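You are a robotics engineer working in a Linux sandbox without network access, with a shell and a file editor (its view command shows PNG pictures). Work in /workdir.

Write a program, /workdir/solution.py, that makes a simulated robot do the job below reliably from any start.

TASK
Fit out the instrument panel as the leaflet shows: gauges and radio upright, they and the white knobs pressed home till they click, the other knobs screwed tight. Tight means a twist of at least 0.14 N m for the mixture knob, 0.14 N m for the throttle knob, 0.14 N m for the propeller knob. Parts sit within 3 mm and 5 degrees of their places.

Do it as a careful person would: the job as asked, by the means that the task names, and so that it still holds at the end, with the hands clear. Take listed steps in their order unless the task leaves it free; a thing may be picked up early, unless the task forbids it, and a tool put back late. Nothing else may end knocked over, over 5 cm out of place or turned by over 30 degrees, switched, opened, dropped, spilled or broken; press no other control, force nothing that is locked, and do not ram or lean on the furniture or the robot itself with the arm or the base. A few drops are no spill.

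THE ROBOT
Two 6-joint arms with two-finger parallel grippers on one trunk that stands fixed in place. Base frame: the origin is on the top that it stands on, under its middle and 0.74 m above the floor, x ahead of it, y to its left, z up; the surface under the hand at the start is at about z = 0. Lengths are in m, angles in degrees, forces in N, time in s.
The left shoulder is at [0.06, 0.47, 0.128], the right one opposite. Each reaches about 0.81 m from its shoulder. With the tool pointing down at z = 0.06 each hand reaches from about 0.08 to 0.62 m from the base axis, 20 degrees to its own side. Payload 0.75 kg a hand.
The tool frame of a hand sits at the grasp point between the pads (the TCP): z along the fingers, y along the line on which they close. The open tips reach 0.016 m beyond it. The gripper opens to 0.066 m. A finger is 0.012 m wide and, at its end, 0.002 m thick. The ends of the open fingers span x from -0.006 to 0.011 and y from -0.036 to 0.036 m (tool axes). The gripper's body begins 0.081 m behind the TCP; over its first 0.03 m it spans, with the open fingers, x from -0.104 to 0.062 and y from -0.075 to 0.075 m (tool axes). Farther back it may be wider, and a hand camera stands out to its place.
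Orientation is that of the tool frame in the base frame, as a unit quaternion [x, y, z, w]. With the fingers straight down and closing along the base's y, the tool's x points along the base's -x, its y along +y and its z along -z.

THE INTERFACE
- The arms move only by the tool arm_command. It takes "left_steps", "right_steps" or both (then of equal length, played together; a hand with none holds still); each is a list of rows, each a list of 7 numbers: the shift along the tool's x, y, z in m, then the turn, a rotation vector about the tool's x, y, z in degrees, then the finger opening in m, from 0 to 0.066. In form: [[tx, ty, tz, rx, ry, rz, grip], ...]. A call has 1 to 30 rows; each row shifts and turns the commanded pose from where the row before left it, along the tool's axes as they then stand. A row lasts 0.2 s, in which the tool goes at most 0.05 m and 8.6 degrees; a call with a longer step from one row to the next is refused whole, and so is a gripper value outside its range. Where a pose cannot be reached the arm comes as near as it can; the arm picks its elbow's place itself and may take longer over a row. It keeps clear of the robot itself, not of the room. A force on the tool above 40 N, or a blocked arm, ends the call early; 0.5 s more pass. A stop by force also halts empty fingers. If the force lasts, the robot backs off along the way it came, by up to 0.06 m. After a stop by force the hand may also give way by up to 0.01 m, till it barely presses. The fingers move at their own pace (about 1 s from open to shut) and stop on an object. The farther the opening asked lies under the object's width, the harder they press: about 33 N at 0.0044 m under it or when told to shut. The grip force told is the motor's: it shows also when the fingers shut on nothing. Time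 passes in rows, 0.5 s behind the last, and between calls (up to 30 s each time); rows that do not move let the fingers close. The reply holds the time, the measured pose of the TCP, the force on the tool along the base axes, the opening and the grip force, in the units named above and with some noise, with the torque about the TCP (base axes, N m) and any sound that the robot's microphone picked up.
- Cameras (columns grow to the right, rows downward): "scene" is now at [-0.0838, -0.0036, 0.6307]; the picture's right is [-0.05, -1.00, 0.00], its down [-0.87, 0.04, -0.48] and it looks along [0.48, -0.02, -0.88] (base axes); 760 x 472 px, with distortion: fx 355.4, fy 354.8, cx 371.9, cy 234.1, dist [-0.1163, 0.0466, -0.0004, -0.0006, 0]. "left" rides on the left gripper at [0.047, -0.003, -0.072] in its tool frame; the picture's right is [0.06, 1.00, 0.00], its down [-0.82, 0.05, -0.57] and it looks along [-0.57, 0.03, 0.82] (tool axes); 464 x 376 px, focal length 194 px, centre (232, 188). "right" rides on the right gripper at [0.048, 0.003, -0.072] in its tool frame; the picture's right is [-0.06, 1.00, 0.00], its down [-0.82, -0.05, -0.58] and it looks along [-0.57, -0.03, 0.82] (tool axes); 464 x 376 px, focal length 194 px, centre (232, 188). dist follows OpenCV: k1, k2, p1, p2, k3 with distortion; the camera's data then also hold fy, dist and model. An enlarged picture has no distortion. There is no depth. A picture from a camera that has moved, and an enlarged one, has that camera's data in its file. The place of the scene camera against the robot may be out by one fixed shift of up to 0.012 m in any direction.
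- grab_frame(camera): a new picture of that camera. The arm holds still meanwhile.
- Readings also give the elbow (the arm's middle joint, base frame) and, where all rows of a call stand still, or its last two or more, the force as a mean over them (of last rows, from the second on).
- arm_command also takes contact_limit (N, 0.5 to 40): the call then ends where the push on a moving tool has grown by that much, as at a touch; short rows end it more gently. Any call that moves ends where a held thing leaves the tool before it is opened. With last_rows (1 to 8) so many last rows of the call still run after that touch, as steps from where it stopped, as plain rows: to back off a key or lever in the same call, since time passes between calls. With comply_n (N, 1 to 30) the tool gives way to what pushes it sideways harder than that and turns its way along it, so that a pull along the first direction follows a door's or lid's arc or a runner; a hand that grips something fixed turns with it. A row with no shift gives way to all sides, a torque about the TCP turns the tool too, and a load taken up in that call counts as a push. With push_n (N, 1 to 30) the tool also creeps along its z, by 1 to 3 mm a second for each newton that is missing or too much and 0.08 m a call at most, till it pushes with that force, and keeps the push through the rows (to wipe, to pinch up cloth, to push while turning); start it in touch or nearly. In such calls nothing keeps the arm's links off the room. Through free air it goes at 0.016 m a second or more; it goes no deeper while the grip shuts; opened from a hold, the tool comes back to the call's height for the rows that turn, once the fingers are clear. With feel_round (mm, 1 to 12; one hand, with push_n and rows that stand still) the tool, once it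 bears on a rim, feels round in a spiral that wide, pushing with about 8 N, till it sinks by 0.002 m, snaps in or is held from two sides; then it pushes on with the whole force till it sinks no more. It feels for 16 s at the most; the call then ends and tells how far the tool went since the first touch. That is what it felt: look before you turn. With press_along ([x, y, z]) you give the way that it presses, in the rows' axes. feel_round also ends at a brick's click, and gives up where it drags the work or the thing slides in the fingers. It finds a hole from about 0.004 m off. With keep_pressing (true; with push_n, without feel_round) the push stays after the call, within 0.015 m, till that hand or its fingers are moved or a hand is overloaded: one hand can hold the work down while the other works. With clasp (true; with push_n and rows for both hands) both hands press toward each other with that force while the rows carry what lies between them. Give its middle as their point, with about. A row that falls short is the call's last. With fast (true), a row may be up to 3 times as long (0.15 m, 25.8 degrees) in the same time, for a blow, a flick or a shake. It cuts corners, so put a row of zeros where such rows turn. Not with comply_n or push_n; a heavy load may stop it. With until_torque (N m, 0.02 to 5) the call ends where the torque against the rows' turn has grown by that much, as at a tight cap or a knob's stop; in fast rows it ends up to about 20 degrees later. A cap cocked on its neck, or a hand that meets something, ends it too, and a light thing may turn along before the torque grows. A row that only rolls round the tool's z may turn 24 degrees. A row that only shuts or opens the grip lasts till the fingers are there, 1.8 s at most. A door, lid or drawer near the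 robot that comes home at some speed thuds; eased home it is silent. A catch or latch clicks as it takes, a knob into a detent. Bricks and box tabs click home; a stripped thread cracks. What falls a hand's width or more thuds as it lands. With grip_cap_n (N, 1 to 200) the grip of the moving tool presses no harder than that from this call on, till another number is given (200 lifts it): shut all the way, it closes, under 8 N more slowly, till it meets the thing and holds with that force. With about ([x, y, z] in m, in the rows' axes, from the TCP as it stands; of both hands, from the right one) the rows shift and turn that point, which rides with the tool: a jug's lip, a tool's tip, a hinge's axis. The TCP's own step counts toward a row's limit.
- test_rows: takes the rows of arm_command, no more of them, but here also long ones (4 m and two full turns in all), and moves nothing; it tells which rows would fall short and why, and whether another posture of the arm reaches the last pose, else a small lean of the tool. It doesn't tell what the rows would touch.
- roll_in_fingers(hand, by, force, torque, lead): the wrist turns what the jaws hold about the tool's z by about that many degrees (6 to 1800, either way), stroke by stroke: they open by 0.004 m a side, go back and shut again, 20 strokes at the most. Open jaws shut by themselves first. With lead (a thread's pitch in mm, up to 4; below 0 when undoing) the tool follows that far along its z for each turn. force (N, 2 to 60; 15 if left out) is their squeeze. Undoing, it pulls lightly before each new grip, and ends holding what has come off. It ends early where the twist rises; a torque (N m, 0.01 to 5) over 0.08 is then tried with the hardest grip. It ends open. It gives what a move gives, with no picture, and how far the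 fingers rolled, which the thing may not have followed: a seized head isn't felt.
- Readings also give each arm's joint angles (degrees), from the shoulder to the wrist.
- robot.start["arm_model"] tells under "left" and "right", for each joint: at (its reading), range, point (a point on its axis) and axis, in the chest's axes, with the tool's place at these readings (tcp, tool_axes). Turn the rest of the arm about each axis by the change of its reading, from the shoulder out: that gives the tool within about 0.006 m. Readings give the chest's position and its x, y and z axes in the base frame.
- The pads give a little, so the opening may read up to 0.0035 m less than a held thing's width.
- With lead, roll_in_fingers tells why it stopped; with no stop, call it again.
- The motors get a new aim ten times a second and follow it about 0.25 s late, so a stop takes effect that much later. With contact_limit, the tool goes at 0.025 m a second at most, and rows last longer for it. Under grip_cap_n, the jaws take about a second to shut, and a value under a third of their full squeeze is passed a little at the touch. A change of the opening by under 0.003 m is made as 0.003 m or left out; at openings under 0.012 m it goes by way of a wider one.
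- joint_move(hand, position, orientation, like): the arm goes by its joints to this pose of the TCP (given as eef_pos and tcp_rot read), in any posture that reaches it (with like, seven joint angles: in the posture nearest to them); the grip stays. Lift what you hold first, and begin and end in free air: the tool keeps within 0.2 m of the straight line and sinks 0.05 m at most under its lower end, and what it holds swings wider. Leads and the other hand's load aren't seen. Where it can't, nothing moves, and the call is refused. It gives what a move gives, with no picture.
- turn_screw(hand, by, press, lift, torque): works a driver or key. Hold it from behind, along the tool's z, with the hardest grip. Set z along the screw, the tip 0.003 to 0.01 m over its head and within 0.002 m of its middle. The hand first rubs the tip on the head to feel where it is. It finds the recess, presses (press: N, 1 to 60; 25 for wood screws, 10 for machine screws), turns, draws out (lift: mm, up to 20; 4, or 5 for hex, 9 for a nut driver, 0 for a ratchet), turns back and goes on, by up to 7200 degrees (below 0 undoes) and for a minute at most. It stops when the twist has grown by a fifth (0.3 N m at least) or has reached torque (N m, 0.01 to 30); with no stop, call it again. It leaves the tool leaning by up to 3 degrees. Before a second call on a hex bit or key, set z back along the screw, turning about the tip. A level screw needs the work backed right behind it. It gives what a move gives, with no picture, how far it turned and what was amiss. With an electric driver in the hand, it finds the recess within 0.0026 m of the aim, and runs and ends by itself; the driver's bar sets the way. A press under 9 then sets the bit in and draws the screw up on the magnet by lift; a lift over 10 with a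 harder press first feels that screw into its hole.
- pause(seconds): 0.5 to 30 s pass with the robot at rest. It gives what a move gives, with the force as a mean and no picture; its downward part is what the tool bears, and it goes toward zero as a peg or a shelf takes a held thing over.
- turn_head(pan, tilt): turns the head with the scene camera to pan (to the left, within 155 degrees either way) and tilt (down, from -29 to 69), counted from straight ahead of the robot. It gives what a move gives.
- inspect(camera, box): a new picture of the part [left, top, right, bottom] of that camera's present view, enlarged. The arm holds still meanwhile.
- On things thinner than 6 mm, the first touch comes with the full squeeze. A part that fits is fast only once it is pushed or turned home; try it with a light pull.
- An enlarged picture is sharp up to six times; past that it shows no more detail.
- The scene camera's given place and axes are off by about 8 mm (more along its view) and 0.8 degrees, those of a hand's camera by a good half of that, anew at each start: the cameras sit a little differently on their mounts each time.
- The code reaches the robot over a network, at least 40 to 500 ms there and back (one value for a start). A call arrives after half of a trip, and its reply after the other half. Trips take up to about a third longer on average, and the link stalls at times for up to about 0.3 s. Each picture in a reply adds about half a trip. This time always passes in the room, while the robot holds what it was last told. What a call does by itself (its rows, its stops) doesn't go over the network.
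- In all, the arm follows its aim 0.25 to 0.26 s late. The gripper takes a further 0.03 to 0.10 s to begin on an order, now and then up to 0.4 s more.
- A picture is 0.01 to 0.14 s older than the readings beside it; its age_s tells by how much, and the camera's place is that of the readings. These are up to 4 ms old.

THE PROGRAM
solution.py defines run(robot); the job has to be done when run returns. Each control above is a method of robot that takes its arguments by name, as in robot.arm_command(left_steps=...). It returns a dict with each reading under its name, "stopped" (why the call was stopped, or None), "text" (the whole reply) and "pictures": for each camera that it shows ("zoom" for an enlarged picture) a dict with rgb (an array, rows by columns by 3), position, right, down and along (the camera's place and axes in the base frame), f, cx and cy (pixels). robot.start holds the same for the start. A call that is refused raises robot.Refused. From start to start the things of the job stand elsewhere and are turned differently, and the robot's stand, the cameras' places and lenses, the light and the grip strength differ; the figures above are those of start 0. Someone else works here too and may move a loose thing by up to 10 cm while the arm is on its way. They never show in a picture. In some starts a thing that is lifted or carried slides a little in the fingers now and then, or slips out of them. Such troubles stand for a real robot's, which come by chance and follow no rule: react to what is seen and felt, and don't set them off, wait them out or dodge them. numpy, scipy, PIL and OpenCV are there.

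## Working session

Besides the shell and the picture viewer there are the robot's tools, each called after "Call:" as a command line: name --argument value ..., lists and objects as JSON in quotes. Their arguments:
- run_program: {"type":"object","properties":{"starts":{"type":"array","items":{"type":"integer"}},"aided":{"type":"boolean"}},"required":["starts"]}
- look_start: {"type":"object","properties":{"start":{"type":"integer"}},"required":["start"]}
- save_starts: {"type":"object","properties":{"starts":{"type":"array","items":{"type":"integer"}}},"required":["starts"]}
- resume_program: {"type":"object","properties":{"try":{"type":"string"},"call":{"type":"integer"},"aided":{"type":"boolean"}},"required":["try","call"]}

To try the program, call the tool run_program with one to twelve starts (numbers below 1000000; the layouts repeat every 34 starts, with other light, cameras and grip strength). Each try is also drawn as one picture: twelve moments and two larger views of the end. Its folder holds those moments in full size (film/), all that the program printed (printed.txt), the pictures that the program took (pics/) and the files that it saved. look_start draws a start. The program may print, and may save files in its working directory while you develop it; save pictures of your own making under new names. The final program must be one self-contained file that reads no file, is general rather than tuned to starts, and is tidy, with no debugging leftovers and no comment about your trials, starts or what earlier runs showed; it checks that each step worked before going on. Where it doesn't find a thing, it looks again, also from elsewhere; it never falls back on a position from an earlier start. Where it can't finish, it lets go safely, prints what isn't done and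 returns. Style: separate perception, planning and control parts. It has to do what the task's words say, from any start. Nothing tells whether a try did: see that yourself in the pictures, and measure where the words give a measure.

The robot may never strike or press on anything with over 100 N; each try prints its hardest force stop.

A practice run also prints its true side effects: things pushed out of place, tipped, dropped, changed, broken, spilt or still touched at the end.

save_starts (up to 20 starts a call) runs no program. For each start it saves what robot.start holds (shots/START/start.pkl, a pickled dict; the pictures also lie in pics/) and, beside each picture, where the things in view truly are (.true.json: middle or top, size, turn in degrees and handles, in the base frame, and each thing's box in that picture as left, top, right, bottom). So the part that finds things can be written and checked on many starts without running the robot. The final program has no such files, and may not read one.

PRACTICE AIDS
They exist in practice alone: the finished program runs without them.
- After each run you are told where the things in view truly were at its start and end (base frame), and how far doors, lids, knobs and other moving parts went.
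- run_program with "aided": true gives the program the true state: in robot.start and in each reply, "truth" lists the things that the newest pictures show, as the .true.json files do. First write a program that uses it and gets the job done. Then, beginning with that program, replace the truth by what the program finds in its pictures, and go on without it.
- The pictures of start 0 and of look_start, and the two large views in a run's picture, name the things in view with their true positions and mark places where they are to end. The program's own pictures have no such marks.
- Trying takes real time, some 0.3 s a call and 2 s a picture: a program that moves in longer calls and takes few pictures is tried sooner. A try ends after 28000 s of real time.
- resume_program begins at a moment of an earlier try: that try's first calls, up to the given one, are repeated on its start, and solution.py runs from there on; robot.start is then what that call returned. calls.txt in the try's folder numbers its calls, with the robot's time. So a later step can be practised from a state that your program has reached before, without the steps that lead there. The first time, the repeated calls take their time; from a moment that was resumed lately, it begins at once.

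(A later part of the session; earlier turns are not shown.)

```bash
cd /workdir/src; cat 30_things.py 35_finding.py
```

```text
# ======================================================================================
# Perception: what the things look like and what room they take
# ======================================================================================

# Mixes of red, green and blue in which black and grey things stand out.
BLACK, GREY = np.array([-0.4, -0.4, -0.2]), np.array([-0.8, -0.3, 0.6])


def ring(radius, z, count=24):
    angles = np.linspace(0, 2 * np.pi, count, endpoint=False)
    return np.c_[radius * np.cos(angles), radius * np.sin(angles), np.full(count, z)]


@dataclass
class Solid:
    """A box or a cylinder about the origin of a frame."""
    frame: np.ndarray
    half: tuple
    is_round: bool = False

    def at(self, frame):
        return Solid(frame @ self.frame, self.half, self.is_round)

    def corners(self, margin=0.0):
        x, y, z = np.add(self.half, margin)
        if self.is_round:
            return placed(self.frame, np.r_[ring(x, -z, 12), ring(x, z, 12)])
        return placed(self.frame, list(itertools.product((-x, x), (-y, y), (-z, z))))

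    def bevelled(self, bevel):
        """The corners of the box with its edges bevelled."""
        signs = np.array(list(itertools.product((-1, 1), repeat=3)))
        return placed(self.frame, np.concatenate([signs * (self.half - bevel * (1 - axis)) for axis in np.eye(3)]))

    def distance(self, points):
        local = np.abs(placed(inverse(self.frame), points))
        if self.is_round:
            beyond = np.stack([np.hypot(local[..., 0], local[..., 1]), local[..., 2]], -1) - self.half[1:]
        else:
            beyond = local - self.half
        return np.linalg.norm(np.maximum(beyond, 0), axis=-1) + np.minimum(beyond.max(-1), 0)


def box(width, depth, bottom, top, x=0.0, y=0.0):
    return Solid(shift(x, y, (bottom + top) / 2), (width / 2, depth / 2, (top - bottom) / 2))


def post(radius, bottom, top, x=0.0, y=0.0):
    return Solid(shift(x, y, (bottom + top) / 2), (radius, radius, (top - bottom) / 2), True)


def rod(radius, start, end):
    length = np.linalg.norm(end - start)
    return Solid(swung(pose((start + end) / 2), end - start), (radius, radius, length / 2 + radius / 2), True)


class Panel:
    """The panel's frame lies at the middle of its top: x to the right and y up, as its labels read."""

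    HEIGHT, WIDTH, DEPTH = 0.051, 0.330, 0.235
    HOLE, SLOT = (0.0457, 0.0457), (0.1007, 0.0267)
    SHAFT_TOP = 0.0305
    # Name: the place's x and y, its label's y and width.
    PLACES = {
        "airspeed": (-0.118, 0.076, 0.041, 0.040), "horizon": (-0.042, 0.076, 0.041, 0.038),
        "altitude": (0.034, 0.076, 0.041, 0.038), "turn": (-0.118, -0.002, -0.037, 0.024),
        "heading": (-0.042, -0.002, -0.037, 0.038), "climb": (0.034, -0.002, -0.037, 0.028),
        "radio": (-0.042, -0.078, -0.1055, 0.028), "throttle": (0.122, 0.074, 0.047, 0.042),
        "propeller": (0.122, 0.004, -0.023, 0.046), "mixture": (0.122, -0.066, -0.093, 0.038)}

    def __init__(self):
        self.frame = None
        self.words, self.letters = [], []
        for index, (x, _, y, width) in enumerate(self.PLACES.values()):
            artwork = Artwork(144 * (index % 6), 144 + 42 * (index // 6), 144, 42)
            self.words.append(Print(artwork, (x, y, 0), [(0, 0, width + 0.002, 0.014)]))
            self.letters.append(Print(artwork, (x, y, 0), [(k * width / 3, 0, width / 3 + 0.002, 0.013)
                                                           for k in (-1, 0, 1)]))

    @classmethod
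    def place(cls, name, z=0.0):
        return shift(*cls.PLACES[name][:2], z)

    def solids(self):
        shafts = [post(0.005, 0, self.SHAFT_TOP, *self.PLACES[name][:2]) for name in list(self.PLACES)[7:]]
        return [solid.at(self.frame) for solid in (box(self.WIDTH, self.DEPTH, -self.HEIGHT, 0),
                                                   box(self.WIDTH + 0.044, 0.026, -self.HEIGHT, -0.042), *shafts)]

    def measure(self, sights, frame, reach, spread):
        if reach > 0.003:
            frame = fit_pose(sights, frame, self.words, (reach, reach / 3), spread).frame
        return fit_pose(sights, frame, self.letters, (0.002, 0.001), spread)


class Hand:
    """The gripper in its tool frame."""

    TIP = 0.016
    OPEN = 0.066
    # Corners of the finger on the +y side, y counted from its pad.
    FINGER = np.array([(0.008, 0, TIP), (-0.002, 0, TIP), (0.008, 0.002, TIP), (-0.002, 0.002, TIP),
                       (0.019, 0.006, -0.036), (-0.022, 0.006, -0.036), (0.019, 0.025, -0.036),
                       (-0.018, 0.025, -0.036)])
    ROOT = np.array(list(itertools.product((-0.028, 0.028), (0.006, 0.036), (-0.036, -0.085))))
    BODY = [box(0.075, 0.15, -0.13, -0.081, x=-0.002), box(0.07, 0.05, -0.135, -0.081, x=-0.07),
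            box(0.026, 0.026, -0.095, -0.062, x=0.05)]
    TIP_EDGES = np.array([[(0.0154, 0.0179, -0.0196), (0.0084, 0.0025, 0.0152)],
                          [(0.007, 0, 0.0159), (-0.0008, 0, 0.016)],
                          [(-0.0016, 0.0001, 0.0142), (-0.0136, 0.0035, -0.0166)]])

    @staticmethod
    def both_sides(points, opening):
        return [(points + (0, opening / 2, 0)) * (1, side, 1) for side in (-1, 1)]

    @classmethod
    def fingers(cls, opening):
        """The convex pieces that hide things from the hand's camera."""
        root = cls.ROOT * (1, 1, 0) + (0, 0, -0.04)
        return cls.both_sides(cls.FINGER, opening) + cls.both_sides(np.r_[root, root * (0.7, 1, 1.5)], opening)

    @classmethod
    def tips(cls, opening):
        left, right = cls.both_sides(cls.TIP_EDGES, opening)
        return Edges(BLACK, 25, np.r_[left, right[:, ::-1]])

    @classmethod
    def skin(cls, opening):
        """Points spread over the gripper, for judging its clearance."""
        finger = np.concatenate([cls.FINGER[:4] * (1 - t) + cls.FINGER[4:] * t for t in (0, 0.15, 0.3, 0.5, 0.75, 1)])
        finger = np.r_[finger, (finger[0::2] + finger[1::2]) / 2, cls.ROOT]
        grid = np.array(list(itertools.product((-1, 0, 1), (-1, -0.5, 0, 0.5, 1), (-1, 1))))
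        return np.concatenate(cls.both_sides(finger, opening) + [placed(s.frame, grid * s.half) for s in cls.BODY])


@dataclass
class Grasp:
    """A tool pose in a part's frame, the width that the fingers hold there and their opening on the way in."""
    frame: np.ndarray
    width: float
    opening: float
    tilt: float
    rights: bool = False  # It can take the part off its side and stand it face up.


def pinch(point, yaw, tilt, width, pad_middle=0.003, rights=False):
    """The grasp with the middle of the fingertips at a point, turned and then tipped about their closing line."""
    frame = upright(point, yaw) @ FINGERS_DOWN @ turn(Y, tilt) @ shift(-pad_middle, 0, -Hand.TIP)
    return Grasp(frame, width, min(width + 0.014, Hand.OPEN), tilt, rights)


class Part:
    """A loose part. Its frame lies at the middle of its face, with z out of the face.

    Its home is a pose on the panel; entry is how far above that it first meets its hole or shaft.
    """

    TILTS = (0, 12, -12, 24, -24, 35)
    SPINS = (0,)
    LEAST_SHARE = 0.4
    # The most that the hand may lean while it fits the part, and that the part may turn in the fingers.
    MOST_TILT, MOST_PIVOT = 35, 12
    loose_doubt = (0.003, 0.003, 0.003, 3, 3, 3)

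    def __init__(self, name, height, shape, features, home, entry):
        self.name, self.height, self.shape, self.features = name, height, shape, features
        self.home, self.entry = home, entry
        self.standing = shift(z=height)
        self.frame = None
        self.fitted = False

    def solids(self, frame=None):
        return [solid.at(self.frame if frame is None else frame) for solid in self.shape]

    def corners(self, frame=None, margin=0.0):
        return np.concatenate([solid.corners(margin) for solid in self.solids(frame)])

    def spun_like(self, frame, wanted):
        """Of the poses that look the same as this frame, the one nearest to the wanted pose."""
        return min((frame @ turn(Z, spin) for spin in self.SPINS), key=lambda spun: gap(spun, wanted)[1])

    def doubt(self, frame, metres, degrees):
        """How far a part that rests on something may lie from this frame, along the frame's axes."""
        up = np.abs(frame[2, :3])
        return np.r_[metres * (1 - up) + 0.001 * up, degrees * up ** 4 * (len(self.SPINS) == 1) + 0.2]

    def is_shown_by(self, fit):
        return fit.agreeing >= 3 and fit.share >= self.LEAST_SHARE

    def measure(self, sights, frame, reach, spread):
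        """The best fit near a frame; where it is poor, fits from some frames round about are tried as well."""
        reaches = [r for r in (reach, reach / 2, reach / 4) if r > 0.001] + [0.001, 0.001]
        best = fit_pose(sights, frame, self.features, reaches, spread)
        steps = np.diag(np.r_[spread[:3], np.radians(spread[3:])])[np.r_[spread] > (0.0015,) * 3 + (1.5,) * 3]
        for step in [sign * step for step in steps[::-1] for sign in (2, -2)]:
            if best.share < 0.8:
                other = fit_pose(sights, frame @ pose(step[:3], step[3:]), self.features, reaches, spread)
                best = other if other.agreeing > best.agreeing else best
        return best


class Gauge(Part):
    HEIGHTS = {"airspeed": 0.033, "horizon": 0.045, "altitude": 0.039, "turn": 0.036, "heading": 0.042, "climb": 0.030}
    WIDTH, BEZEL = 0.054, 0.0115

    def __init__(self, name):
        height = self.HEIGHTS[name]
        self.dial = Artwork(144 * list(self.HEIGHTS).index(name), 0, 144, 144)
        steps = (-0.0162, -0.0054, 0.0054, 0.0162)
        tiles = [(x, y, 0.016, 0.016) for x in steps for y in steps if math.hypot(x, y) < 0.02]
        shape = [box(self.WIDTH, self.WIDTH, -self.BEZEL, 0), box(0.045, 0.045, -height, 0)]
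        super().__init__(name + " gauge", height, shape, [Print(self.dial, (0, 0, 0), tiles)],
                         Panel.place(name, self.BEZEL), height - self.BEZEL)

    def grasps(self, frame):
        return [pinch((0, 0, -0.007), yaw, tilt, self.WIDTH) for yaw in range(0, 360, 90) for tilt in self.TILTS]

    def search(self, sight, centre, extent):
        return [artwork_match(sight, centre + self.height * Z, extent, self.dial, 0.042)]


class Radio(Part):
    BEZEL, SHAFT, SHAFTS = 0.010, 0.010, (-0.040, 0.040)
    lying = shift(z=0.0182) @ turn(X, 80.5)

    def __init__(self):
        bezel, case = box(0.110, 0.034, -self.BEZEL, 0), box(0.100, 0.026, -0.036, -self.BEZEL)
        shafts = [post(0.003, 0, self.SHAFT, x) for x in self.SHAFTS]
        self.face = Artwork(864, 0, 144, 84)
        digits = [(x, 0.003, 0.012, 0.015) for x in (-0.0125, -0.004, 0.004, 0.0125)]
        words = [(x, -0.0105, 0.012, 0.007) for x in (-0.0157, -0.0012, 0.0145)]
        features = [Print(self.face, (0, 0, 0.00085), digits), Print(self.face, (0, 0, 0.0004), words),
                    Outline(BLACK, 12, bezel.bevelled(0.001), case), Outline(GREY, 12, case.bevelled(0.001), bezel)]
        super().__init__("radio", 0.036, [bezel, case, *shafts], features,
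                         Panel.place("radio", self.BEZEL), 0.036 - self.BEZEL)

    def grasps(self, frame):
        """Standing, it is held by its bezel; lying, by a shaft to be stood up or by face and back to be moved."""
        if lean_of(frame) < 45:
            return [pinch((0, 0, -0.0055), yaw, tilt, 0.034) for yaw in (0, 180) for tilt in self.TILTS]
        grasps = [pinch((x, -0.004, 0.0048), 90, tilt, 0.006, rights=True)
                  for x in self.SHAFTS for tilt in (32, 40, 48)]
        for yaw, tilt in itertools.product((0, 180), self.TILTS):
            grasps.append(pinch((0, 0, 0), yaw, tilt, self.height))
            grasps[-1].frame = shift(0, 0.002, -0.018) @ turn(X, -90) @ grasps[-1].frame
        return grasps

    def search(self, sight, centre, extent):
        body = np.concatenate([solid.corners() for solid in self.shape[:2]])
        along = np.linspace(-0.045, 0.045, 7)[:, None] * X
        tops = [(along * 1.15 + (0, 0.017, -0.005), "jet", 0.3), (along + (0, 0.013, -0.026), "jet", -0.3)]
        postures = [turn(Z, yaw) @ self.lying for yaw in range(0, 360, 10)]
        lying = silhouette_matches(sight, centre, extent, postures, "any", body, tops)[:1]
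        return [*lying, artwork_match(sight, centre + self.height * Z, extent, self.face, 0.034)]


class Knob(Part):
    SPINS = tuple(range(0, 360, 30))
    LEAST_SHARE = 0.62
    MOST_TILT = 0
    loose_doubt = (0.002, 0.002, 0.001, 1, 1, 0.01)

    def __init__(self, name, colour, height, profile, home, entry):
        """The profile is radius and z of the top's rim, of the shoulder and of the side's lower end."""
        top, shoulder, foot = (ring(radius, z, 32) for radius, z in profile)
        self.colour, self.radius, self.body = colour, profile[1][0], np.r_[top, shoulder, foot]
        outline = Outline(None, 8, self.body, inner=(np.r_[top, shoulder], top))
        super().__init__(name + " knob", height, [post(self.radius, -height, 0)], [outline], home, entry)

    def grasps(self, frame):
        return [pinch((0, 0, -0.0115 + abs(tilt) / 15000), 0, tilt, 2 * self.radius, 0) for tilt in self.TILTS]

    def search(self, sight, centre, extent):
        return silhouette_matches(sight, centre, extent, [self.standing], self.colour, self.body[::3])


class PushKnob(Knob):
    def __init__(self, name, x):
        home = Panel.place("radio", Radio.BEZEL + 0.016) @ shift(x)
        profile = (0.00805, 0), (0.00955, -0.0016), (0.0095, -0.0144)
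        super().__init__(name, "white", 0.0144, profile, home, Radio.SHAFT - 0.0015)


class ScrewKnob(Knob):
    """Its home is where the thread catches it."""

    PITCH = 0.001
    MOST_PIVOT = 4

    def __init__(self, name, colour):
        home = Panel.place(name, Panel.SHAFT_TOP + 0.0185)
        profile = (0.01085, 0), (0.01385, -0.0038), (0.01385, -0.0154)
        super().__init__(name, colour, 0.020, profile, home, 0.002)


def kit():
    """The parts in the leaflet's order."""
    return [*(Gauge(name) for name in Gauge.HEIGHTS), Radio(),
            *(PushKnob(name, x) for name, x in zip(("volume", "tuning"), Radio.SHAFTS)),
            ScrewKnob("mixture", "red"), ScrewKnob("propeller", "blue"), ScrewKnob("throttle", "black")]
# ======================================================================================
# Perception: finding things in a picture
# ======================================================================================

def best_match(sight, centre, extent, pitch, patterns, image=None, method=cv2.TM_CCOEFF_NORMED):
    """Where on a level plane one of several patterns fits best: (score, key, position)."""
    columns, rows = (round(length / pitch) for length in extent)
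    flat, _ = sight.flattened(pose(centre), columns, rows, pitch, image)
    results = []
    for key, pattern in patterns.items():
        scores = cv2.matchTemplate(flat, pattern, method)
        _, score, _, (column, row) = cv2.minMaxLoc(scores)
        results.append((score, key, centre + lattice(*scores.shape[::-1], pitch)[row, column]))
    return max(results, key=lambda result: result[0])


def artwork_match(sight, centre, extent, artwork, size):
    """The score and the pose of the best place for artwork that lies face up."""
    pitch = 0.0015
    patterns = {yaw: artwork.tile(0, 0, size, size, pitch, yaw) for yaw in range(0, 360, 10)}
    score, yaw, position = best_match(sight, centre, np.add(extent, size), pitch, patterns)
    return score, upright(position, yaw)


def find_panel(sight):
    """The panel's rough pose, by its grey plate and its dark openings."""
    pitch, patterns = 0.003, {}
    for yaw in range(-135, -44, 3):
        x, y, _ = np.moveaxis(placed(turn(Z, -yaw), lattice(96, 124, pitch)), -1, 0)
        pattern = np.where((abs(x) < Panel.WIDTH / 2) & (abs(y) < Panel.DEPTH / 2), 0.45, 0.8)
        for name, (middle_x, middle_y, *_) in list(Panel.PLACES.items())[:7]:
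            width, depth = Panel.SLOT if name == "radio" else Panel.HOLE
            pattern[(abs(x - middle_x) < width / 2) & (abs(y - middle_y) < depth / 2)] = 0.0
        patterns[yaw] = cv2.GaussianBlur(pattern.astype(np.float32), (0, 0), 1)
    shade = np.log(sight.rgb[..., 0] + 10)
    _, yaw, position = best_match(sight, np.array([0.3, 0, Panel.HEIGHT]), (0.56, 1.0), pitch, patterns, shade)
    return upright(position, yaw)


def find_leaflet(sight):
    """The middle of the leaflet's foot, with x pointing to its back, by where the table gives way to the paper."""
    pitch, patterns = 0.004, {}
    for yaw in range(-20, 21, 2):
        x, y, _ = np.moveaxis(placed(turn(Z, -yaw), lattice(48, 120, pitch)), -1, 0)
        paper = (abs(y) < 0.21) & (0 < x) & (x < 0.02)
        around = (abs(y) < 0.24) & (abs(x) < 0.02) & ~paper
        patterns[yaw] = (paper / paper.sum() - around / around.sum()).astype(np.float32)
    score, yaw, position = best_match(sight, np.array([0.55, 0, 0]), (0.42, 1.2), pitch, patterns,
                                      likeness(sight, "white"), cv2.TM_CCORR)
    return score, upright(position, yaw)


def likeness(sight, colour):
    """How much each pixel looks like that colour and unlike the table, from 0 to 1."""
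    if colour not in sight.likenesses:
        pixels = sight.rgb[::3, ::3].reshape(-1, 3) + 1
        red, green, blue = pixels.T
        tan = pixels[(blue < 0.83 * green) & (blue > 0.4 * green) & (red > 0.9 * green) & (red < 1.4 * green)
                     & (green > 70)]
        table = np.median(tan, 0) if len(tan) > 50 else np.array([200.0, 185.0, 130.0])
        red, green, blue = np.moveaxis(np.log((cv2.GaussianBlur(sight.rgb, (0, 0), 0.6) + 4) / table), -1, 0)

        def above(values, threshold, softness):
            return np.clip(0.5 + (values - threshold) / softness, 0, 1)

        plain = above(-abs(red - blue + 0.2), -0.8, 0.2) * above(green - red, -0.5, 0.2)
        looks = {"black": above(-green, 0.75, 0.3) * plain, "red": above(red - green, 0.45, 0.3),
                 "blue": above(blue - red, 0.95, 0.4), "white": above(blue - red, 0.17, 0.12) * above(blue, 0.05, 0.2)}
        looks["jet"] = above(-green, 1.2, 0.7)
        looks["any"] = np.maximum(above(-green, 0.5, 0.3), above(blue - red, 0.17, 0.12))
        sight.likenesses = {name: image.astype(np.float32) for name, image in looks.items()}
    return sight.likenesses[colour]


def silhouette_matches(sight, centre, extent, postures, colour, corners, patches=()):
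    """Scores and poses at which a convex body fills its silhouette with its colour and nothing around it.

    A patch is some points of the body, a colour and what that colour counts for there.
    """
    pitch = 0.004
    spots = (lattice(round(extent[0] / pitch), round(extent[1] / pitch), pitch) + centre).reshape(-1, 3)
    middle = sight.project(spots + placed(postures[0], corners.mean(0)) * Z)[:, None]
    spots = spots[(sight.shows(middle) & (sight.read(likeness(sight, colour), middle) > 0.5))[:, 0]][:4000]
    if not len(spots):
        return []
    compass = ring(1, 0, 16)[:, :2]
    margin = 0.003 * sight.focal[0] / np.linalg.norm(spots - sight.frame[:3, 3], axis=1)[:, None, None] + 1
    postures = [pose(-placed(posture, corners.mean(0)) * (1, 1, 0)) @ posture for posture in postures]
    scores = np.zeros((len(postures), len(spots)))
    for index, posture in enumerate(postures):
        pixels = sight.project(spots[:, None] + placed(posture, corners))
        rim = np.take_along_axis(pixels, (pixels @ compass.T).argmax(1)[..., None], 1)
        outside, centres = rim + margin * compass, pixels.mean(1, keepdims=True)
        outside, rim = (np.concatenate([p * t + np.roll(p, 1, 1) * (1 - t) for t in (0.25, 0.5, 0.75, 1)], 1)
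                        for p in (outside, rim))
        tests = [(0.75 * rim + 0.25 * centres, colour, 0.5), (0.3 * rim + 0.7 * centres, colour, 0.5),
                 (outside, colour, -1)]
        tests += [(sight.project(spots[:, None] + placed(posture, points)), *rest) for points, *rest in patches]
        for probes, look, weight in tests:
            seen, unsure = sight.shows(probes), 0.1 * probes.shape[1]
            filled = (sight.read(likeness(sight, look), probes) * seen).sum(1)
            scores[index] += weight * (filled + 0.5 * unsure * (weight < 0)) / (seen.sum(1) + unsure)
    matches = []
    for spot in np.argsort(-scores.max(0))[:400]:
        frame = pose(spots[spot]) @ postures[scores[:, spot].argmax()]
        if scores[:, spot].max() > 0.25 and all(gap(frame, other)[0] > 0.025 for _, other in matches):
            matches.append((scores[:, spot].max(), frame))
    return matches


def find_part(part, views, others):
    """The part's most likely pose in some views, or None. A view is a sight and a level patch: centre and extent."""
    matches = []
    for sight, centre, extent in views:
        sight.hide(others)
        matches += [(score, frame, sight) for score, frame in part.search(sight, np.array(centre, float), extent)]
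    best = (0.0, None)
    for score, frame, sight in sorted(matches, key=lambda match: -match[0])[:5]:
        if score > 0.45 and all(solid.distance(frame[:3, 3]) > 0 for solid in others):
            fit = part.measure([sight], frame, 0.006, part.doubt(frame, 0.005, 6))
            if part.is_shown_by(fit) and score + fit.share > best[0]:
                best = (score + fit.share, fit.frame)
    return best[1]
```

```bash
cd /workdir/src; cat 40_kinematics.py 45_calibration.py 50_planning.py
```

```text
# ======================================================================================
# Planning: kinematics, clearance, paths and grasps
# ======================================================================================

class Kinematics:
    """The nominal six-joint arm: joint angles (degrees) to the pose as read, and back."""

    JOINTS = [0, 1, 3, 4, 5, 6]

    def __init__(self, start, hand):
        model = start["arm_model"][hand]
        points = np.array(model["point"])
        upper = points[3] - points[1]
        self.sense = np.sign(model["axis"][0][2])
        self.shoulder = points[1] + start["chest position"]
        self.upper = np.linalg.norm(upper)
        self.fore = np.linalg.norm(points[5] - points[3])
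        self.tool = np.linalg.norm(model["tcp"] - points[5])
        forward = np.cross(model["axis"][1], Z)
        self.crank = math.degrees(math.atan2(upper @ forward, upper[2])) - model["at"][1]
        self.limits = np.array(model["range"])[self.JOINTS]

    def chain(self, q):
        """Places of the elbow and the wrist, and the pose of the tool."""
        waist = turn(Z, self.sense * q[0])
        elbow = self.shoulder + self.upper * (waist @ turn(Y, q[1] + self.crank))[:3, 2]
        forearm = waist @ turn(Y, q[1] + q[2])
        wrist = elbow + self.fore * forearm[:3, 2]
        tool = forearm @ turn(Z, self.sense * q[3]) @ turn(Y, q[4]) @ turn(Z, self.sense * q[5])
        tool[:3, 3] = wrist + self.tool * tool[:3, 2]
        return elbow, wrist, tool

    def forward(self, q):
        return self.chain(q)[2]

    def solve(self, tool):
        """Elbow-up joint angles for a pose; a pose too far away gives the stretched arm."""
        reach = tool[:3, 3] - self.tool * tool[:3, 2] - self.shoulder
        length, a, b = np.linalg.norm(reach), self.upper, self.fore
        waist = math.degrees(math.atan2(reach[1], reach[0]))
        at_shoulder, at_elbow = np.degrees(np.arccos(np.clip(
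            [(a * a + length ** 2 - b * b) / (2 * a * length), (a * a + b * b - length ** 2) / (2 * a * b)], -1, 1)))
        shoulder = angle_between(reach, Z) - at_shoulder - self.crank
        elbow = 180 - at_elbow + self.crank
        m = inverse(turn(Z, waist) @ turn(Y, shoulder + elbow)) @ tool
        roll, pitch, twist = np.degrees([math.atan2(m[1, 2], m[0, 2]), math.acos(np.clip(m[2, 2], -1, 1)),
                                         math.atan2(m[2, 1], -m[2, 0])])
        return np.array([self.sense * waist, shoulder, elbow, self.sense * roll, pitch, self.sense * twist])

    def within_reach(self, tool):
        """The pose, leant about the TCP as far as is needed to keep the elbow bent."""
        outward = tool[:3, 3] - self.shoulder
        length, limit = np.linalg.norm(outward), 0.988 * (self.upper + self.fore)
        allowed = np.clip((length ** 2 + self.tool ** 2 - limit ** 2) / (2 * length * self.tool), -1, 1)
        excess = max(0.0, angle_between(tool[:3, 2], outward) - math.degrees(math.acos(allowed)))
        return swung(tool, turn(unit(np.cross(tool[:3, 2], outward)), excess)[:3, :3] @ tool[:3, 2])

    def bend(self, q):
        return q[2] - self.crank

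    def ease(self, q):
        """Degrees that a posture keeps from the joints' ends and from a stretched elbow or wrist."""
        ends = np.minimum(q - self.limits[:, 0], self.limits[:, 1] - q).min() - 3
        return min(ends, 0.6 * (self.bend(q) - 13), q[4] - 15, 100 - abs(q[3]), 120 - abs(q[0]))

    def torques(self, q, force):
        """Joint torques (N m) that make the tool exert a force."""
        here = self.forward(q)[:3, 3]
        return np.array([(self.forward(q + 0.01 * axis)[:3, 3] - here) @ force for axis in np.eye(6)]) / math.radians(0.01)
class Calibration:
    """How an arm and its camera truly lie against their readings, learnt from views of the panel and the fingertips.

    The errors are six joint offsets, a shift of the arm's foot and a shift and turn of the camera on its mount.
    """

    MOUNTS = {"left": pose((0.0475, -0.0029, -0.0717), (-0.4903, -0.4609, 1.4595)),
              "right": pose((0.0475, 0.0029, -0.0717), (-0.4691, -0.4980, 1.5745))}
    DOUBT = np.array([2.0] * 6 + [0.012, 0.012, 0.003] + [0.004] * 3 + [0.007] * 3)
    SCATTER = np.array([0.0003] * 3 + [0.0012] * 3)

    def __init__(self, kinematics, hand):
        self.kinematics, self.mount = kinematics, self.MOUNTS[hand]
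        self.errors = np.zeros(15)
        self.panel_views, self.tip_views = [], []

    def tool(self, q, errors=None):
        errors = self.errors if errors is None else errors
        return pose(errors[6:9]) @ self.kinematics.forward(q + errors[:6])

    def camera_on_tool(self, errors=None):
        errors = self.errors if errors is None else errors
        return self.mount @ pose(errors[9:12], errors[12:])

    def joints(self, tool):
        return self.kinematics.solve(pose(-self.errors[6:9]) @ tool) - self.errors[:6]

    def lifted(self, tool, height):
        """The pose so much higher, leant if the reach demands it."""
        foot = pose(self.errors[6:9])
        return foot @ self.kinematics.within_reach(inverse(foot) @ shift(z=height) @ tool)

    def weighed(self, sight, fit):
        """A fitted pose in the camera's frame, and the weight that its miss deserves."""
        doubt = np.linalg.inv(fit.information + np.eye(6)) + np.diag(self.SCATTER ** 2)
        return inverse(sight.frame) @ fit.frame, np.linalg.cholesky(np.linalg.inv(doubt)).T

    def learn(self, panel_frame):
        def misses(errors):
            camera = self.camera_on_tool(errors)
            panel = [weight @ six(inverse(self.tool(q, errors) @ camera @ seen) @ panel_frame)
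                     for q, seen, weight in self.panel_views]
            tips = [weight @ six(inverse(camera @ seen)) for seen, weight in self.tip_views]
            return np.concatenate(panel + tips + [errors / self.DOUBT])

        self.errors = least_squares(misses, self.errors, x_scale=self.DOUBT, loss="soft_l1", f_scale=3).x
class Bench:
    """What stands on the table, as far as it is known."""

    # The far strip of the table with the other things on it, and the wall behind it.
    OUT_OF_BOUNDS = [box(0.2, 2, 0, 0.1, x=0.77), box(0.2, 2, 0, 1, x=0.86)]
    # Any loose thing may have been moved, so the hand crosses the table above all of them.
    CLUTTER = box(2, 2, 0, 0.035)

    def __init__(self, shoulders):
        self.panel = Panel()
        self.leaflet = []
        self.parts = kit()
        mast = Solid(turn(Y, -11) @ shift(z=0.3), (0.034, 0.034, 0.3), True)
        self.robot = [post(0.052, 0, 0.075), mast]
        for x, y, _ in shoulders:
            self.robot += [post(0.11, 0, 0.012, x, y), post(0.075, 0, 0.16, x, y), box(0.14, 0.1, 0, 0.08, x - 0.13, y)]

    def set_leaflet(self, foot):
        self.leaflet = [Solid(foot @ turn(Y, 29) @ shift(0.01, 0, 0.155), (0.012, 0.216, 0.158)),
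                        box(0.19, 0.43, 0, 0.03, x=0.11).at(foot)]

    def solids(self, without=None):
        loose = [solid for part in self.parts if part.frame is not None and part is not without
                 for solid in part.solids()]
        return self.robot + self.panel.solids() + self.leaflet + loose

    def obstacles(self, without=None):
        return self.solids(without) + self.OUT_OF_BOUNDS


def clearance(arm, postures, opening, solids, load=np.zeros((0, 3))):
    """The least room that the gripper, its load and the forearm keep from the solids; fingertips need less."""
    skin = Hand.skin(opening)
    bulk = np.r_[np.minimum(-0.15 * skin[:, 2] - 0.004, 0.008), np.zeros(len(load)), [0.045] * 3, [0.035] * 3]
    clouds = []
    for q in postures:
        tool, (elbow, wrist, _) = arm.calibration.tool(q), arm.kinematics.chain(q)
        clouds.append(np.r_[placed(tool, np.r_[skin, load, [(0, 0, -0.15), (0, 0, -0.2)]]),
                            [wrist + (elbow - wrist) * t for t in (0.2, 0.4, 0.6, 0.8)]])
    clouds = np.array(clouds)
    low, high = clouds.min((0, 1)) - 0.08, clouds.max((0, 1)) + 0.08
    room = min(0.03, (clouds[..., 2] - bulk)[:, bulk > 0].min())
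    for solid in solids:
        if solid.distance(np.clip(solid.frame[:3, 3], low, high)) < max(solid.half):
            room = min(room, (solid.distance(clouds) - bulk).min())
    return room


def raised(arm, q, height):
    """The posture with the tool lifted to at least that height."""
    tool = arm.calibration.tool(q)
    if tool[2, 3] >= height:
        return q
    lifted = arm.calibration.joints(arm.calibration.lifted(tool, height - tool[2, 3]))
    lifted[5] = q[5] + wrapped(lifted[5] - q[5])
    return np.clip(lifted, *(arm.kinematics.limits + (5, -5)).T)


def joint_line(arm, start, end):
    """Postures from start to end, a row apart."""
    knots = [arm.kinematics.forward(q) for q in np.linspace(start, end, 5)]
    distance, angle = np.sum([gap(a, b) for a, b in zip(knots, knots[1:])], 0)
    return list(np.linspace(start, end, 2 + int(max(distance / 0.036, angle / 7.4)))[1:])


def route(arm, goal, opening, solids, load):
    """Postures that lead to the goal: straight if that is free, else over the top. Also gives their clearance."""
    at_ends = clearance(arm, [arm.q, goal], opening, solids, load)
    best = (-1.0, None)
    for height in (0.0, 0.13, 0.17, 0.22, 0.3):
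        stops = [arm.q, raised(arm, arm.q, height), raised(arm, goal, height), goal]
        path = [q for a, b in zip(stops, stops[1:]) if np.abs(a - b).max() > 1e-6 for q in joint_line(arm, a, b)]
        path = path or [goal]
        dense = [q for a, b in zip([arm.q, *path], path) for q in ((a + b) / 2, b)]
        room = clearance(arm, dense, opening, solids, load)
        if room > best[0]:
            best = (room, path)
        if room >= min(0.02, at_ends - 0.001):
            break
    return best


def view_pose(arm, target, distance, yaw, tilt):
    """The tool's pose at which its camera has the target in clear view beyond the fingers."""
    tool = turn(Z, yaw) @ FINGERS_DOWN @ turn(Y, tilt)
    camera = tool @ arm.calibration.mount
    tool[:3, 3] = target - distance * unit(camera[:3, 2] - 0.3 * camera[:3, 1]) - camera[:3, 3]
    return tool


def good_view(arms, target, solids):
    """An arm and a tool pose for a steep, open view of a point, or None."""
    views = []
    for arm, yaw, tilt in itertools.product(arms, range(0, 360, 45), (-20, 0, 20, 35)):
        tool = view_pose(arm, target, 0.22, yaw, tilt)
        q, eye = arm.calibration.joints(tool), placed(tool, arm.calibration.mount[:3, 3])
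        if arm.kinematics.ease(q) > 3 and clearance(arm, [q], Hand.OPEN, solids) > 0.02:
            views.append((unit(eye - target)[2], arm, tool))
    return max(views, key=lambda view: view[0])[1:] if views else None


@dataclass
class Leg:
    """One carry: an arm takes the part where it starts and lets go of it at the end, on the table or at home."""
    arm: "Arm"
    grasp: Grasp
    start: np.ndarray
    end: np.ndarray
    ends_home: bool
    merit: float


class Planner:
    """Chooses arm and grasp, and a place to set a part down where no single grasp serves."""

    LIFT = 0.06
    LEAST_ROOM = 0.003
    GOOD = 20

    def __init__(self, bench, arms):
        self.bench, self.arms = bench, arms

    def rate(self, arm, grasp, part, frame, solids, straight=0.0):
        """How well an arm can hold a part at a pose (0: not at all), and the best of the poses that look like it.

        Up to the straight height above that pose the hand must not lean.
        """
        options = []
        if np.linalg.norm(frame[:3, 3] - arm.kinematics.shoulder) < 0.76:
            for spin in part.SPINS:
                spun = frame @ turn(Z, spin)
                tool = spun @ grasp.frame
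                postures = [arm.calibration.joints(stop) for stop in
                            (tool, shift(z=straight) @ tool, arm.calibration.lifted(tool, self.LIFT))]
                ease = min(arm.kinematics.ease(q) for q in postures)
                if ease > 1:
                    options.append((min(ease, 15) - 0.005 * abs(postures[0][5]), postures, spun))
        best = (0.0, frame)
        for ease, postures, spun in sorted(options, key=lambda option: -option[0]):
            if ease + 16 <= best[0]:
                break
            room = clearance(arm, postures, grasp.opening, solids)
            if room > self.LEAST_ROOM:
                best = max(best, (ease + 1000 * min(room, 0.016), spun), key=lambda option: option[0])
        return best

    def holds(self, part, frame, grasps, solids, straight=0.0):
        """The arms and grasps that can hold the part at a pose, each with its merit and the pose as held."""
        rated = [(arm, grasp, *self.rate(arm, grasp, part, frame, solids, straight))
                 for arm in self.arms for grasp in grasps]
        return [hold for hold in rated if hold[2] > 0]

    def best_leg(self, part, holds, end, solids, ends_home=False):
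        legs = []
        for arm, grasp, merit, start in holds:
            end_merit, spun = self.rate(arm, grasp, part, end, solids, (part.entry + 0.008) * ends_home)
            if end_merit > 0:
                merit = 0.7 * min(merit, end_merit) + 0.3 * max(merit, end_merit) - 0.1 * abs(grasp.tilt)
                legs.append(Leg(arm, grasp, start, spun, ends_home, merit))
        return max(legs, key=lambda leg: leg.merit, default=None)

    def free_places(self, part, rest, solids):
        """Poses on the table with room round the part, the nearest first."""
        here, home = part.frame[:3, 3] * (1, 1, 0), (self.bench.panel.frame @ part.home)[:3, 3]
        spots = np.r_[[here], lattice(13, 25, 0.04).reshape(-1, 3) + (0.28, 0, 0)]
        outline = part.corners(rest) * (1, 1, 0) + 0.012 * Z
        outline = np.r_[outline, (outline + outline.mean(0)) / 2, [outline.mean(0)]]
        for spot in sorted(spots, key=lambda p: np.linalg.norm(p - here) + 0.7 * np.linalg.norm(p - home)):
            for yaw in range(0, 360 // len(part.SPINS), 30):
                points = placed(upright(spot, yaw), outline)
                if all(solid.distance(points).min() > 0.022 for solid in solids):
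                    yield upright(spot, yaw) @ rest

    def by_way_of_table(self, part, holds, rest, onward, solids, to_beat=0.0):
        """The best leg to a place on the table from which one of the onward holds can take the part."""
        best = (to_beat, None)
        for count, place in enumerate(self.free_places(part, rest, solids) if holds and onward else ()):
            leg = self.best_leg(part, holds, place, solids)
            if leg and leg.merit > best[0]:
                after = self.best_leg(part, onward, place, solids)
                if after and min(leg.merit, after.merit) > best[0]:
                    best = (min(leg.merit, after.merit), leg)
            if best[1] and best[0] > self.GOOD + 4 - count / 20 or to_beat and count > 200:
                break
        return best[1]

    def place_for(self, part, arm, grasp):
        """The nearest place at which an arm can set down the part that it holds, or None."""
        solids = self.bench.obstacles(part)
        for place in self.free_places(part, part.standing if lean_of(part.frame) < 45 else part.lying, solids):
            merit, spun = self.rate(arm, grasp, part, place, solids)
            if merit > 12:
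                return spun
        return None

    def next_leg(self, part):
        """The leg that takes the part home, or one after which that is possible or much easier; else None."""
        solids = self.bench.obstacles(part)
        home = self.bench.panel.frame @ part.home
        fitting = [grasp for grasp in part.grasps(home) if abs(grasp.tilt) <= part.MOST_TILT]
        at_home = self.holds(part, home, fitting, solids, part.entry + 0.008)
        holds = self.holds(part, part.frame, part.grasps(part.frame), solids)
        if lean_of(part.frame) < 45:
            direct = self.best_leg(part, [hold for hold in holds if abs(hold[1].tilt) <= part.MOST_TILT], home, solids, True)
            if direct and direct.merit > self.GOOD:
                return direct
            return self.by_way_of_table(part, holds, part.standing, at_home, solids, direct.merit + 4 if direct else 0) or direct
        righting = [hold for hold in holds if hold[1].rights]
        leg = self.by_way_of_table(part, righting, part.standing, at_home, solids)
        if leg is None:
            onward = [(arm, grasp, 100, None) for arm in self.arms for grasp in part.grasps(part.frame) if grasp.rights]
            leg = self.by_way_of_table(part, [hold for hold in holds if not hold[1].rights], part.lying, onward, solids)
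        return leg
```

```bash
cd /workdir/src; cat 60_arm.py 65_head.py 70_scout.py
```

```text
# ======================================================================================
# Control: one soft arm
# ======================================================================================

class Trouble(Exception):
    """A step did not go as planned."""


class Arm:
    """Moves one arm in world poses. Friction makes each joint trail its aim, so the aim leads by as much."""

    STIFFNESS = np.radians([43, 265, 227, 10.4, 37, 10.4])
    # For fine moves: how far an aim must turn back before its joint does, and the least turn worth making.
    SLACK = np.array([0.25, 0, 0.6, 0, 0.35, 0.28])
    LEAST_TURN = np.array([0.025, np.inf, 0.12, np.inf, 0.07, 0.35])

    def __init__(self, robot, hand):
        self.robot, self.hand = robot, hand
        self.kinematics = Kinematics(robot.start, hand)
        self.calibration = Calibration(self.kinematics, hand)
        self.heard = []
        self.note(robot.start)
        mounted = self.kinematics.forward(self.q) @ self.calibration.mount
        self.picture_shift = pose(mounted[:3, 3] - robot.start["pictures"][hand]["position"])
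        self.aim = self.q.copy()
        self.grip = Hand.OPEN
        self.way = np.ones(6)
        self.learnt_lead = np.zeros((2, 6))

    def note(self, reply):
        read = pose(reply[self.hand + "_eef_pos"], Rotation.from_quat(reply[self.hand + "_tcp_rot"]).as_rotvec())
        self.q = self.kinematics.solve(read)
        self.opening = reply[self.hand + "_grip_width"]
        self.posture = list(reply[self.hand + "_joint angles"])
        self.stopped = reply.get("stopped")
        self.heard += [str(reply["heard"])] if "heard" in reply else []

    @property
    def tool(self):
        return self.calibration.tool(self.q)

    def solids(self):
        elbow, wrist, tool = self.kinematics.chain(self.q)
        return [rod(0.065, self.kinematics.shoulder, elbow), rod(0.05, elbow, wrist), rod(0.1, wrist, tool[:3, 3])]

    def look(self, at=None):
        """A picture from the hand's camera; with points to look at, enlarged to them."""
        if at is None:
            picture = self.robot.grab_frame(camera=self.hand)["pictures"][self.hand]
        else:
            whole = Sight(self.robot.start["pictures"][self.hand], self.tool @ self.calibration.camera_on_tool())
            picture = enlarged(self.robot, self.hand, whole, at)
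        self.q = self.kinematics.solve(self.picture_shift @ camera_pose(picture) @ inverse(self.calibration.mount))
        tool = self.tool
        fingers = [placed(tool, piece) for piece in Hand.fingers(self.opening)]
        return Sight(picture, tool @ self.calibration.camera_on_tool(), fingers)

    def lead(self, q, way):
        """Degrees by which the aim must lead each joint while it moves the given way."""
        reach = np.linalg.norm((self.kinematics.chain(q)[1] - self.kinematics.shoulder)[:2])
        rising = np.array([0.2, 0.85 - 2.2 * reach, 0.2, 0.15, 0.3, 0.2]) + self.learnt_lead[0]
        falling = np.array([-0.2, 0.15 - 5.6 * reach, -0.7, -0.15, -0.4, -0.25]) + self.learnt_lead[1]
        return np.where(way > 0, rising, falling)

    def reset_aim(self):
        """Make the robot's aim known again, in free air."""
        aim = self.q + (self.lead(self.q, np.ones(6)) + self.lead(self.q, -np.ones(6))) / 2
        tool = self.kinematics.forward(aim)
        try:
            self.note(self.robot.joint_move(hand=self.hand, position=tool[:3, 3].tolist(), like=self.posture,
                                            orientation=Rotation.from_matrix(tool[:3, :3]).as_quat().tolist()))
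            self.aim = aim
        except self.robot.Refused:
            print(f"The {self.hand} arm keeps its old aim")

    def command(self, rows, **options):
        try:
            self.note(self.robot.arm_command(**{self.hand + "_steps": rows}, **options))
        except self.robot.Refused as refusal:
            raise Trouble(f"a move of the {self.hand} arm was refused: {refusal}") from refusal

    def send(self, aims):
        """Run through joint aims, a row each. False if the robot stopped early."""
        rows, before = [], self.kinematics.forward(self.aim)
        for start, end in zip([self.aim, *aims], aims):
            distance, angle = gap(self.kinematics.forward(start), self.kinematics.forward(end))
            for q in np.linspace(start, end, 2 + int(max(distance / 0.046, angle / 8.2)))[1:]:
                after = self.kinematics.forward(q)
                step = six(inverse(before) @ after)
                rows.append([*step[:3].tolist(), *np.degrees(step[3:]).tolist(), self.grip])
                before = after
        self.aim = aims[-1]
        for first in range(0, len(rows), 30):
            self.command(rows[first:first + 30])
            if self.stopped:
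                self.aim = self.q.copy()
                return False
        return True

    def follow(self, path, retries=3):
        """Move through joint postures, a row each.

        With the elbow nearly straight, its friction alone can read as a force that stops the arm; it then goes on slower.
        """
        aims = []
        for before, q in zip([self.q, *path], path):
            self.way = np.where(np.abs(q - before) > 0.05, np.sign(q - before), self.way)
            aims.append(np.clip(q + self.lead(q, self.way), *(self.kinematics.limits + (2, -2)).T))
        moved = self.way * (path[-1] - self.q) > 1.0
        if not self.send(aims):
            if not retries or self.kinematics.bend(self.q) > 40:
                return False
            rest = path[np.abs(path - self.q).max(1).argmin():]
            return self.follow([q for a, b in zip([self.q, *rest], rest) for q in ((a + b) / 2, b)], retries - 1)
        surprise = np.clip(self.aim - self.q - self.lead(self.q, self.way), -0.5, 0.5) * moved
        self.learnt_lead[(self.way < 0).astype(int), np.arange(6)] += 0.3 * surprise
        return True

    def glide(self, goal, step=0.02):
        """Move the tool along a straight line."""
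        frames = [self.calibration.lifted(frame, 0) for frame in between(self.tool, goal, step)[:-1]] + [goal]
        return self.follow([self.calibration.joints(frame) for frame in frames])

    def nudge(self, goal, point=(0, 0, 0)):
        """Make a short move with the joints that stick least, so that a point of the tool gets to its place."""
        def miss(q):
            tool = self.calibration.tool(q)
            return np.r_[(placed(goal, point) - placed(tool, point)) / (0.0003, 0.0003, 0.001),
                         np.degrees(six(goal @ inverse(tool))[3:]) / (2, 2, 0.3)]

        slopes = np.array([miss(self.q) - miss(self.q + 0.01 * axis) for axis in np.eye(6)]).T / 0.01
        change = np.full(6, 1e3)
        for _ in range(2):
            change = np.linalg.lstsq(slopes * (np.abs(change) > self.LEAST_TURN), miss(self.q), rcond=1e-9)[0]
        way = np.where(np.abs(change) > 1e-6, np.sign(change), self.way)
        start, self.way = self.aim + self.SLACK * (way - self.way) / 2, way
        aims = np.linspace(start, start + change, 2 + int(gap(self.tool, goal)[0] / 0.004))[1:]
        return self.send([*aims, aims[-1]])

    def settle(self, goal, tolerance=0.001, tries=4, point=(0, 0, 0)):
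        """Nudge till the point is that near its place, or three times that in height; gives the distance left."""
        for count in range(tries + 1):
            miss = placed(goal, point) - placed(self.tool, point)
            spin = math.degrees(six(goal @ inverse(self.tool))[5])
            if count == tries or np.linalg.norm(miss * (1, 1, 0.35)) < tolerance and abs(spin) < 0.7:
                return np.linalg.norm(miss)
            self.nudge(goal, point)

    def set_grip(self, opening, **options):
        self.grip = float(opening)
        self.command([[0.0] * 6 + [self.grip]] * 2, **options)

    def travel(self, goal, solids, load=np.zeros((0, 3))):
        """Move through free air to a pose; load is the corners of what is held, in the tool's frame."""
        room, path = route(self, self.calibration.joints(goal), max(self.opening, self.grip), solids, load)
        if room < 0.002:
            raise Trouble(f"the {self.hand} arm has no free way")
        if not self.follow(path):
            raise Trouble(f"the {self.hand} arm was stopped: {self.stopped}")
        if gap(self.tool, goal)[0] > 0.012:
            self.reset_aim()
            self.glide(goal)

    def rise(self, height):
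        return self.glide(self.calibration.lifted(self.tool, height))

    def press(self, q, force):
        """Press straight down from a posture with so many newtons."""
        torques = self.kinematics.torques(q, -force * Z)
        self.way = np.where(np.abs(torques) > 0.5, np.sign(torques), self.way)
        self.send([q + self.lead(q, self.way) * (np.abs(torques) > 0.5) + torques / self.STIFFNESS])

    def feel_round(self):
        """Let the robot seek the hole under what the hand holds."""
        self.command([[0.0] * 6 + [self.grip]] * 3, push_n=12, feel_round=4, press_along=(-self.tool[2, :3]).tolist())
        self.aim = self.q.copy()

    def relax(self):
        """Stop pushing against what the tool touches; a stop has done that already."""
        if not self.stopped:
            self.send([self.q + self.lead(self.q, self.way) / 2])

    def twist(self, angle, step=23.0, **options):
        """Roll the tool about its z until its last joint stands at that angle. False if it stopped early."""
        before, by = self.q, angle - self.kinematics.sense * self.aim[5]
        count = math.ceil(abs(by) / step) or 1
        self.command([[0.0] * 5 + [by / count, self.grip]] * count, **options)
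        self.way[5] = math.copysign(1, self.kinematics.sense * by)
        if self.stopped:
            self.aim = np.r_[before[:5], self.q[5]]
            self.way[1:3] = 1
        else:
            self.aim = np.r_[self.aim[:5], self.kinematics.sense * angle]
        return not self.stopped

    @property
    def twist_angle(self):
        return self.kinematics.sense * self.q[5]
class Head:
    """The scene camera, whose pose is put right by the panel's known height and size."""

    def __init__(self, robot):
        self.robot = robot
        self.error = np.eye(4)
        self.whole = None

    def sight(self, picture):
        return Sight(picture, camera_pose(picture) @ self.error)

    def face(self, pan, tilt=58):
        self.robot.turn_head(pan=pan, tilt=tilt)
        self.whole = self.sight(self.robot.grab_frame(camera="scene")["pictures"]["scene"])
        return self.whole

    def look(self, at):
        return self.sight(enlarged(self.robot, "scene", self.whole, at))

    def level_by(self, panel_frame):
        """Correct the camera so that the panel, as it was seen, lies level at its height; gives that pose."""
        camera = self.whole.frame
        seen = inverse(camera) @ panel_frame
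        true_panel = swung(panel_frame, Z)
        true_camera = true_panel @ inverse(seen)
        true_panel[:2, 3] += camera[:2, 3] - true_camera[:2, 3]
        true_panel[2, 3] = Panel.HEIGHT
        self.whole.frame = true_panel @ inverse(seen)
        self.error = self.error @ inverse(camera) @ self.whole.frame
        return true_panel
# ======================================================================================
# Control: looking round, handling the parts, and the job as a whole
# ======================================================================================

class Scout:
    """Takes the cameras where they can see, and keeps the bench's knowledge fresh."""

    PATCHES = [(np.array([x, y, 0.0]), (0.36, 0.5)) for x in (0.12, 0.47) for y in (-0.44, 0, 0.44)]

    def __init__(self, robot, arms, bench):
        self.head, self.arms, self.bench = Head(robot), arms, bench
        bench.panel.frame = find_panel(self.head.sight(robot.start["pictures"]["scene"]))

    def park(self, but=None):
        for arm in self.arms:
            aside = shift(0.27, math.copysign(0.5, arm.kinematics.shoulder[1]), 0.3) @ FINGERS_DOWN
            if arm is not but and gap(arm.tool, aside)[0] > 0.05:
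                arm.travel(aside, self.bench.obstacles() + [Bench.CLUTTER])

    def bring(self, arm, goal):
        """Take an empty hand to a pose, with the other arm out of the way."""
        self.park(but=arm)
        arm.travel(goal, self.bench.obstacles() + [Bench.CLUTTER])

    def find_fixtures(self):
        self.park()
        panel, spread = self.bench.panel, (0.01, 0.01, 0.015, 1, 1, 3)
        for pan in (0, 15, -15):
            whole = self.head.face(pan)
            panel.frame = find_panel(whole)
            fit = panel.measure([self.head.look(panel.solids()[0].corners(0.02))], panel.frame, 0.015, spread)
            if fit.agreeing >= 15:
                panel.frame = self.head.level_by(fit.frame)
                score, foot = find_leaflet(whole)
                if score > 0.3:
                    self.bench.set_leaflet(foot)
                    return
        raise Trouble("the panel and the leaflet were not both found")

    def calibrate(self, arm):
        """Learn the arm's errors from views of the panel with the wrist in different postures."""
        panel, calibration, shoulder = self.bench.panel, arm.calibration, arm.kinematics.shoulder
        for twist, tilt in ((0, 0), (90, -20), (90, 20), (-90, 20), (-90, -20), (45, 10), (-45, 10), (0, 20)):
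            for aside in np.arange(0, 0.2, 0.02):
                target = panel.frame[:3, 3] + math.copysign(aside, shoulder[1]) * Y
                bearing = math.degrees(math.atan2(*(target - shoulder)[1::-1]))
                tool = view_pose(arm, target, 0.19, bearing + twist, tilt)
                q = calibration.joints(tool)
                if arm.kinematics.ease(q) > 9 and clearance(arm, [q], Hand.OPEN, self.bench.obstacles()) > 0.02:
                    with contextlib.suppress(Trouble):
                        self.bring(arm, tool)
                        self.learn_from_view(arm)
                    break
            if len(calibration.panel_views) == 5:
                break
        if len(calibration.panel_views) < 3:
            raise Trouble(f"the {arm.hand} hand's camera does not see the panel")

    def learn_from_view(self, arm):
        panel, calibration, sight = self.bench.panel, arm.calibration, arm.look()
        fit = panel.measure([sight], panel.frame, 0.03 if calibration.panel_views else 0.05,
                            (0.015, 0.015, 0.008, 3, 3, 3))
        if fit.agreeing >= 8 and fit.share > 0.7:
            sight.clear[:] = 1
            tips = fit_pose([sight], arm.tool, [Hand.tips(arm.opening)], (0.008, 0.003, 0.001), (0.005,) * 3 + (1,) * 3)
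            calibration.panel_views.append((arm.q, *calibration.weighed(sight, fit)))
            calibration.tip_views.append(calibration.weighed(sight, tips))
            calibration.learn(panel.frame)

    def survey(self):
        """Find the loose parts anew with the scene camera."""
        self.park()
        self.head.face(0)
        views = [(self.head.look(box(*extent, 0, 0.05).at(pose(centre)).corners()), centre, extent)
                 for centre, extent in self.PATCHES]
        loose = [part for part in self.bench.parts if not part.fitted]
        for part in loose:
            part.frame = None
        arms = [solid for arm in self.arms for solid in arm.solids()]
        for part in loose:
            part.frame = find_part(part, views, self.bench.solids() + arms)

    def sweep(self, part):
        """Look for a part with the hands' cameras, first where the panel hides the table from the head."""
        panel = self.bench.panel.frame
        behind = [placed(panel, (x, Panel.DEPTH / 2 + 0.03, -Panel.HEIGHT)) for x in (0.11, 0, -0.11)]
        elsewhere = [np.array([x, y, 0]) for y in (-0.56, -0.34, -0.12, 0.12, 0.34, 0.56) for x in (0.1, 0.3, 0.5)]
        for target in behind + elsewhere:
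            view = good_view(self.arms, target, self.bench.obstacles())
            if view:
                self.bring(*view)
                sight = view[0].look()
                for missing in self.bench.parts:
                    if missing.frame is None:
                        missing.frame = find_part(missing, [(sight, target, (0.28, 0.28))], self.bench.solids())
                if part.frame is not None:
                    return
        raise Trouble(f"the {part.name} is nowhere to be seen")

    def locate(self, part):
        if part.frame is None:
            self.survey()
        if part.frame is None:
            self.sweep(part)

    def panel_seen_by(self, arm, load=()):
        """The panel's pose as this hand's camera has it from here, which cancels the arm's own error."""
        sight, panel = arm.look(), self.bench.panel
        sight.hide([solid for part in self.bench.parts if part.fitted for solid in part.solids()] + list(load))
        return panel.measure([sight], panel.frame, 0.002, (0.001,) * 3 + (0.15,) * 3).frame
```

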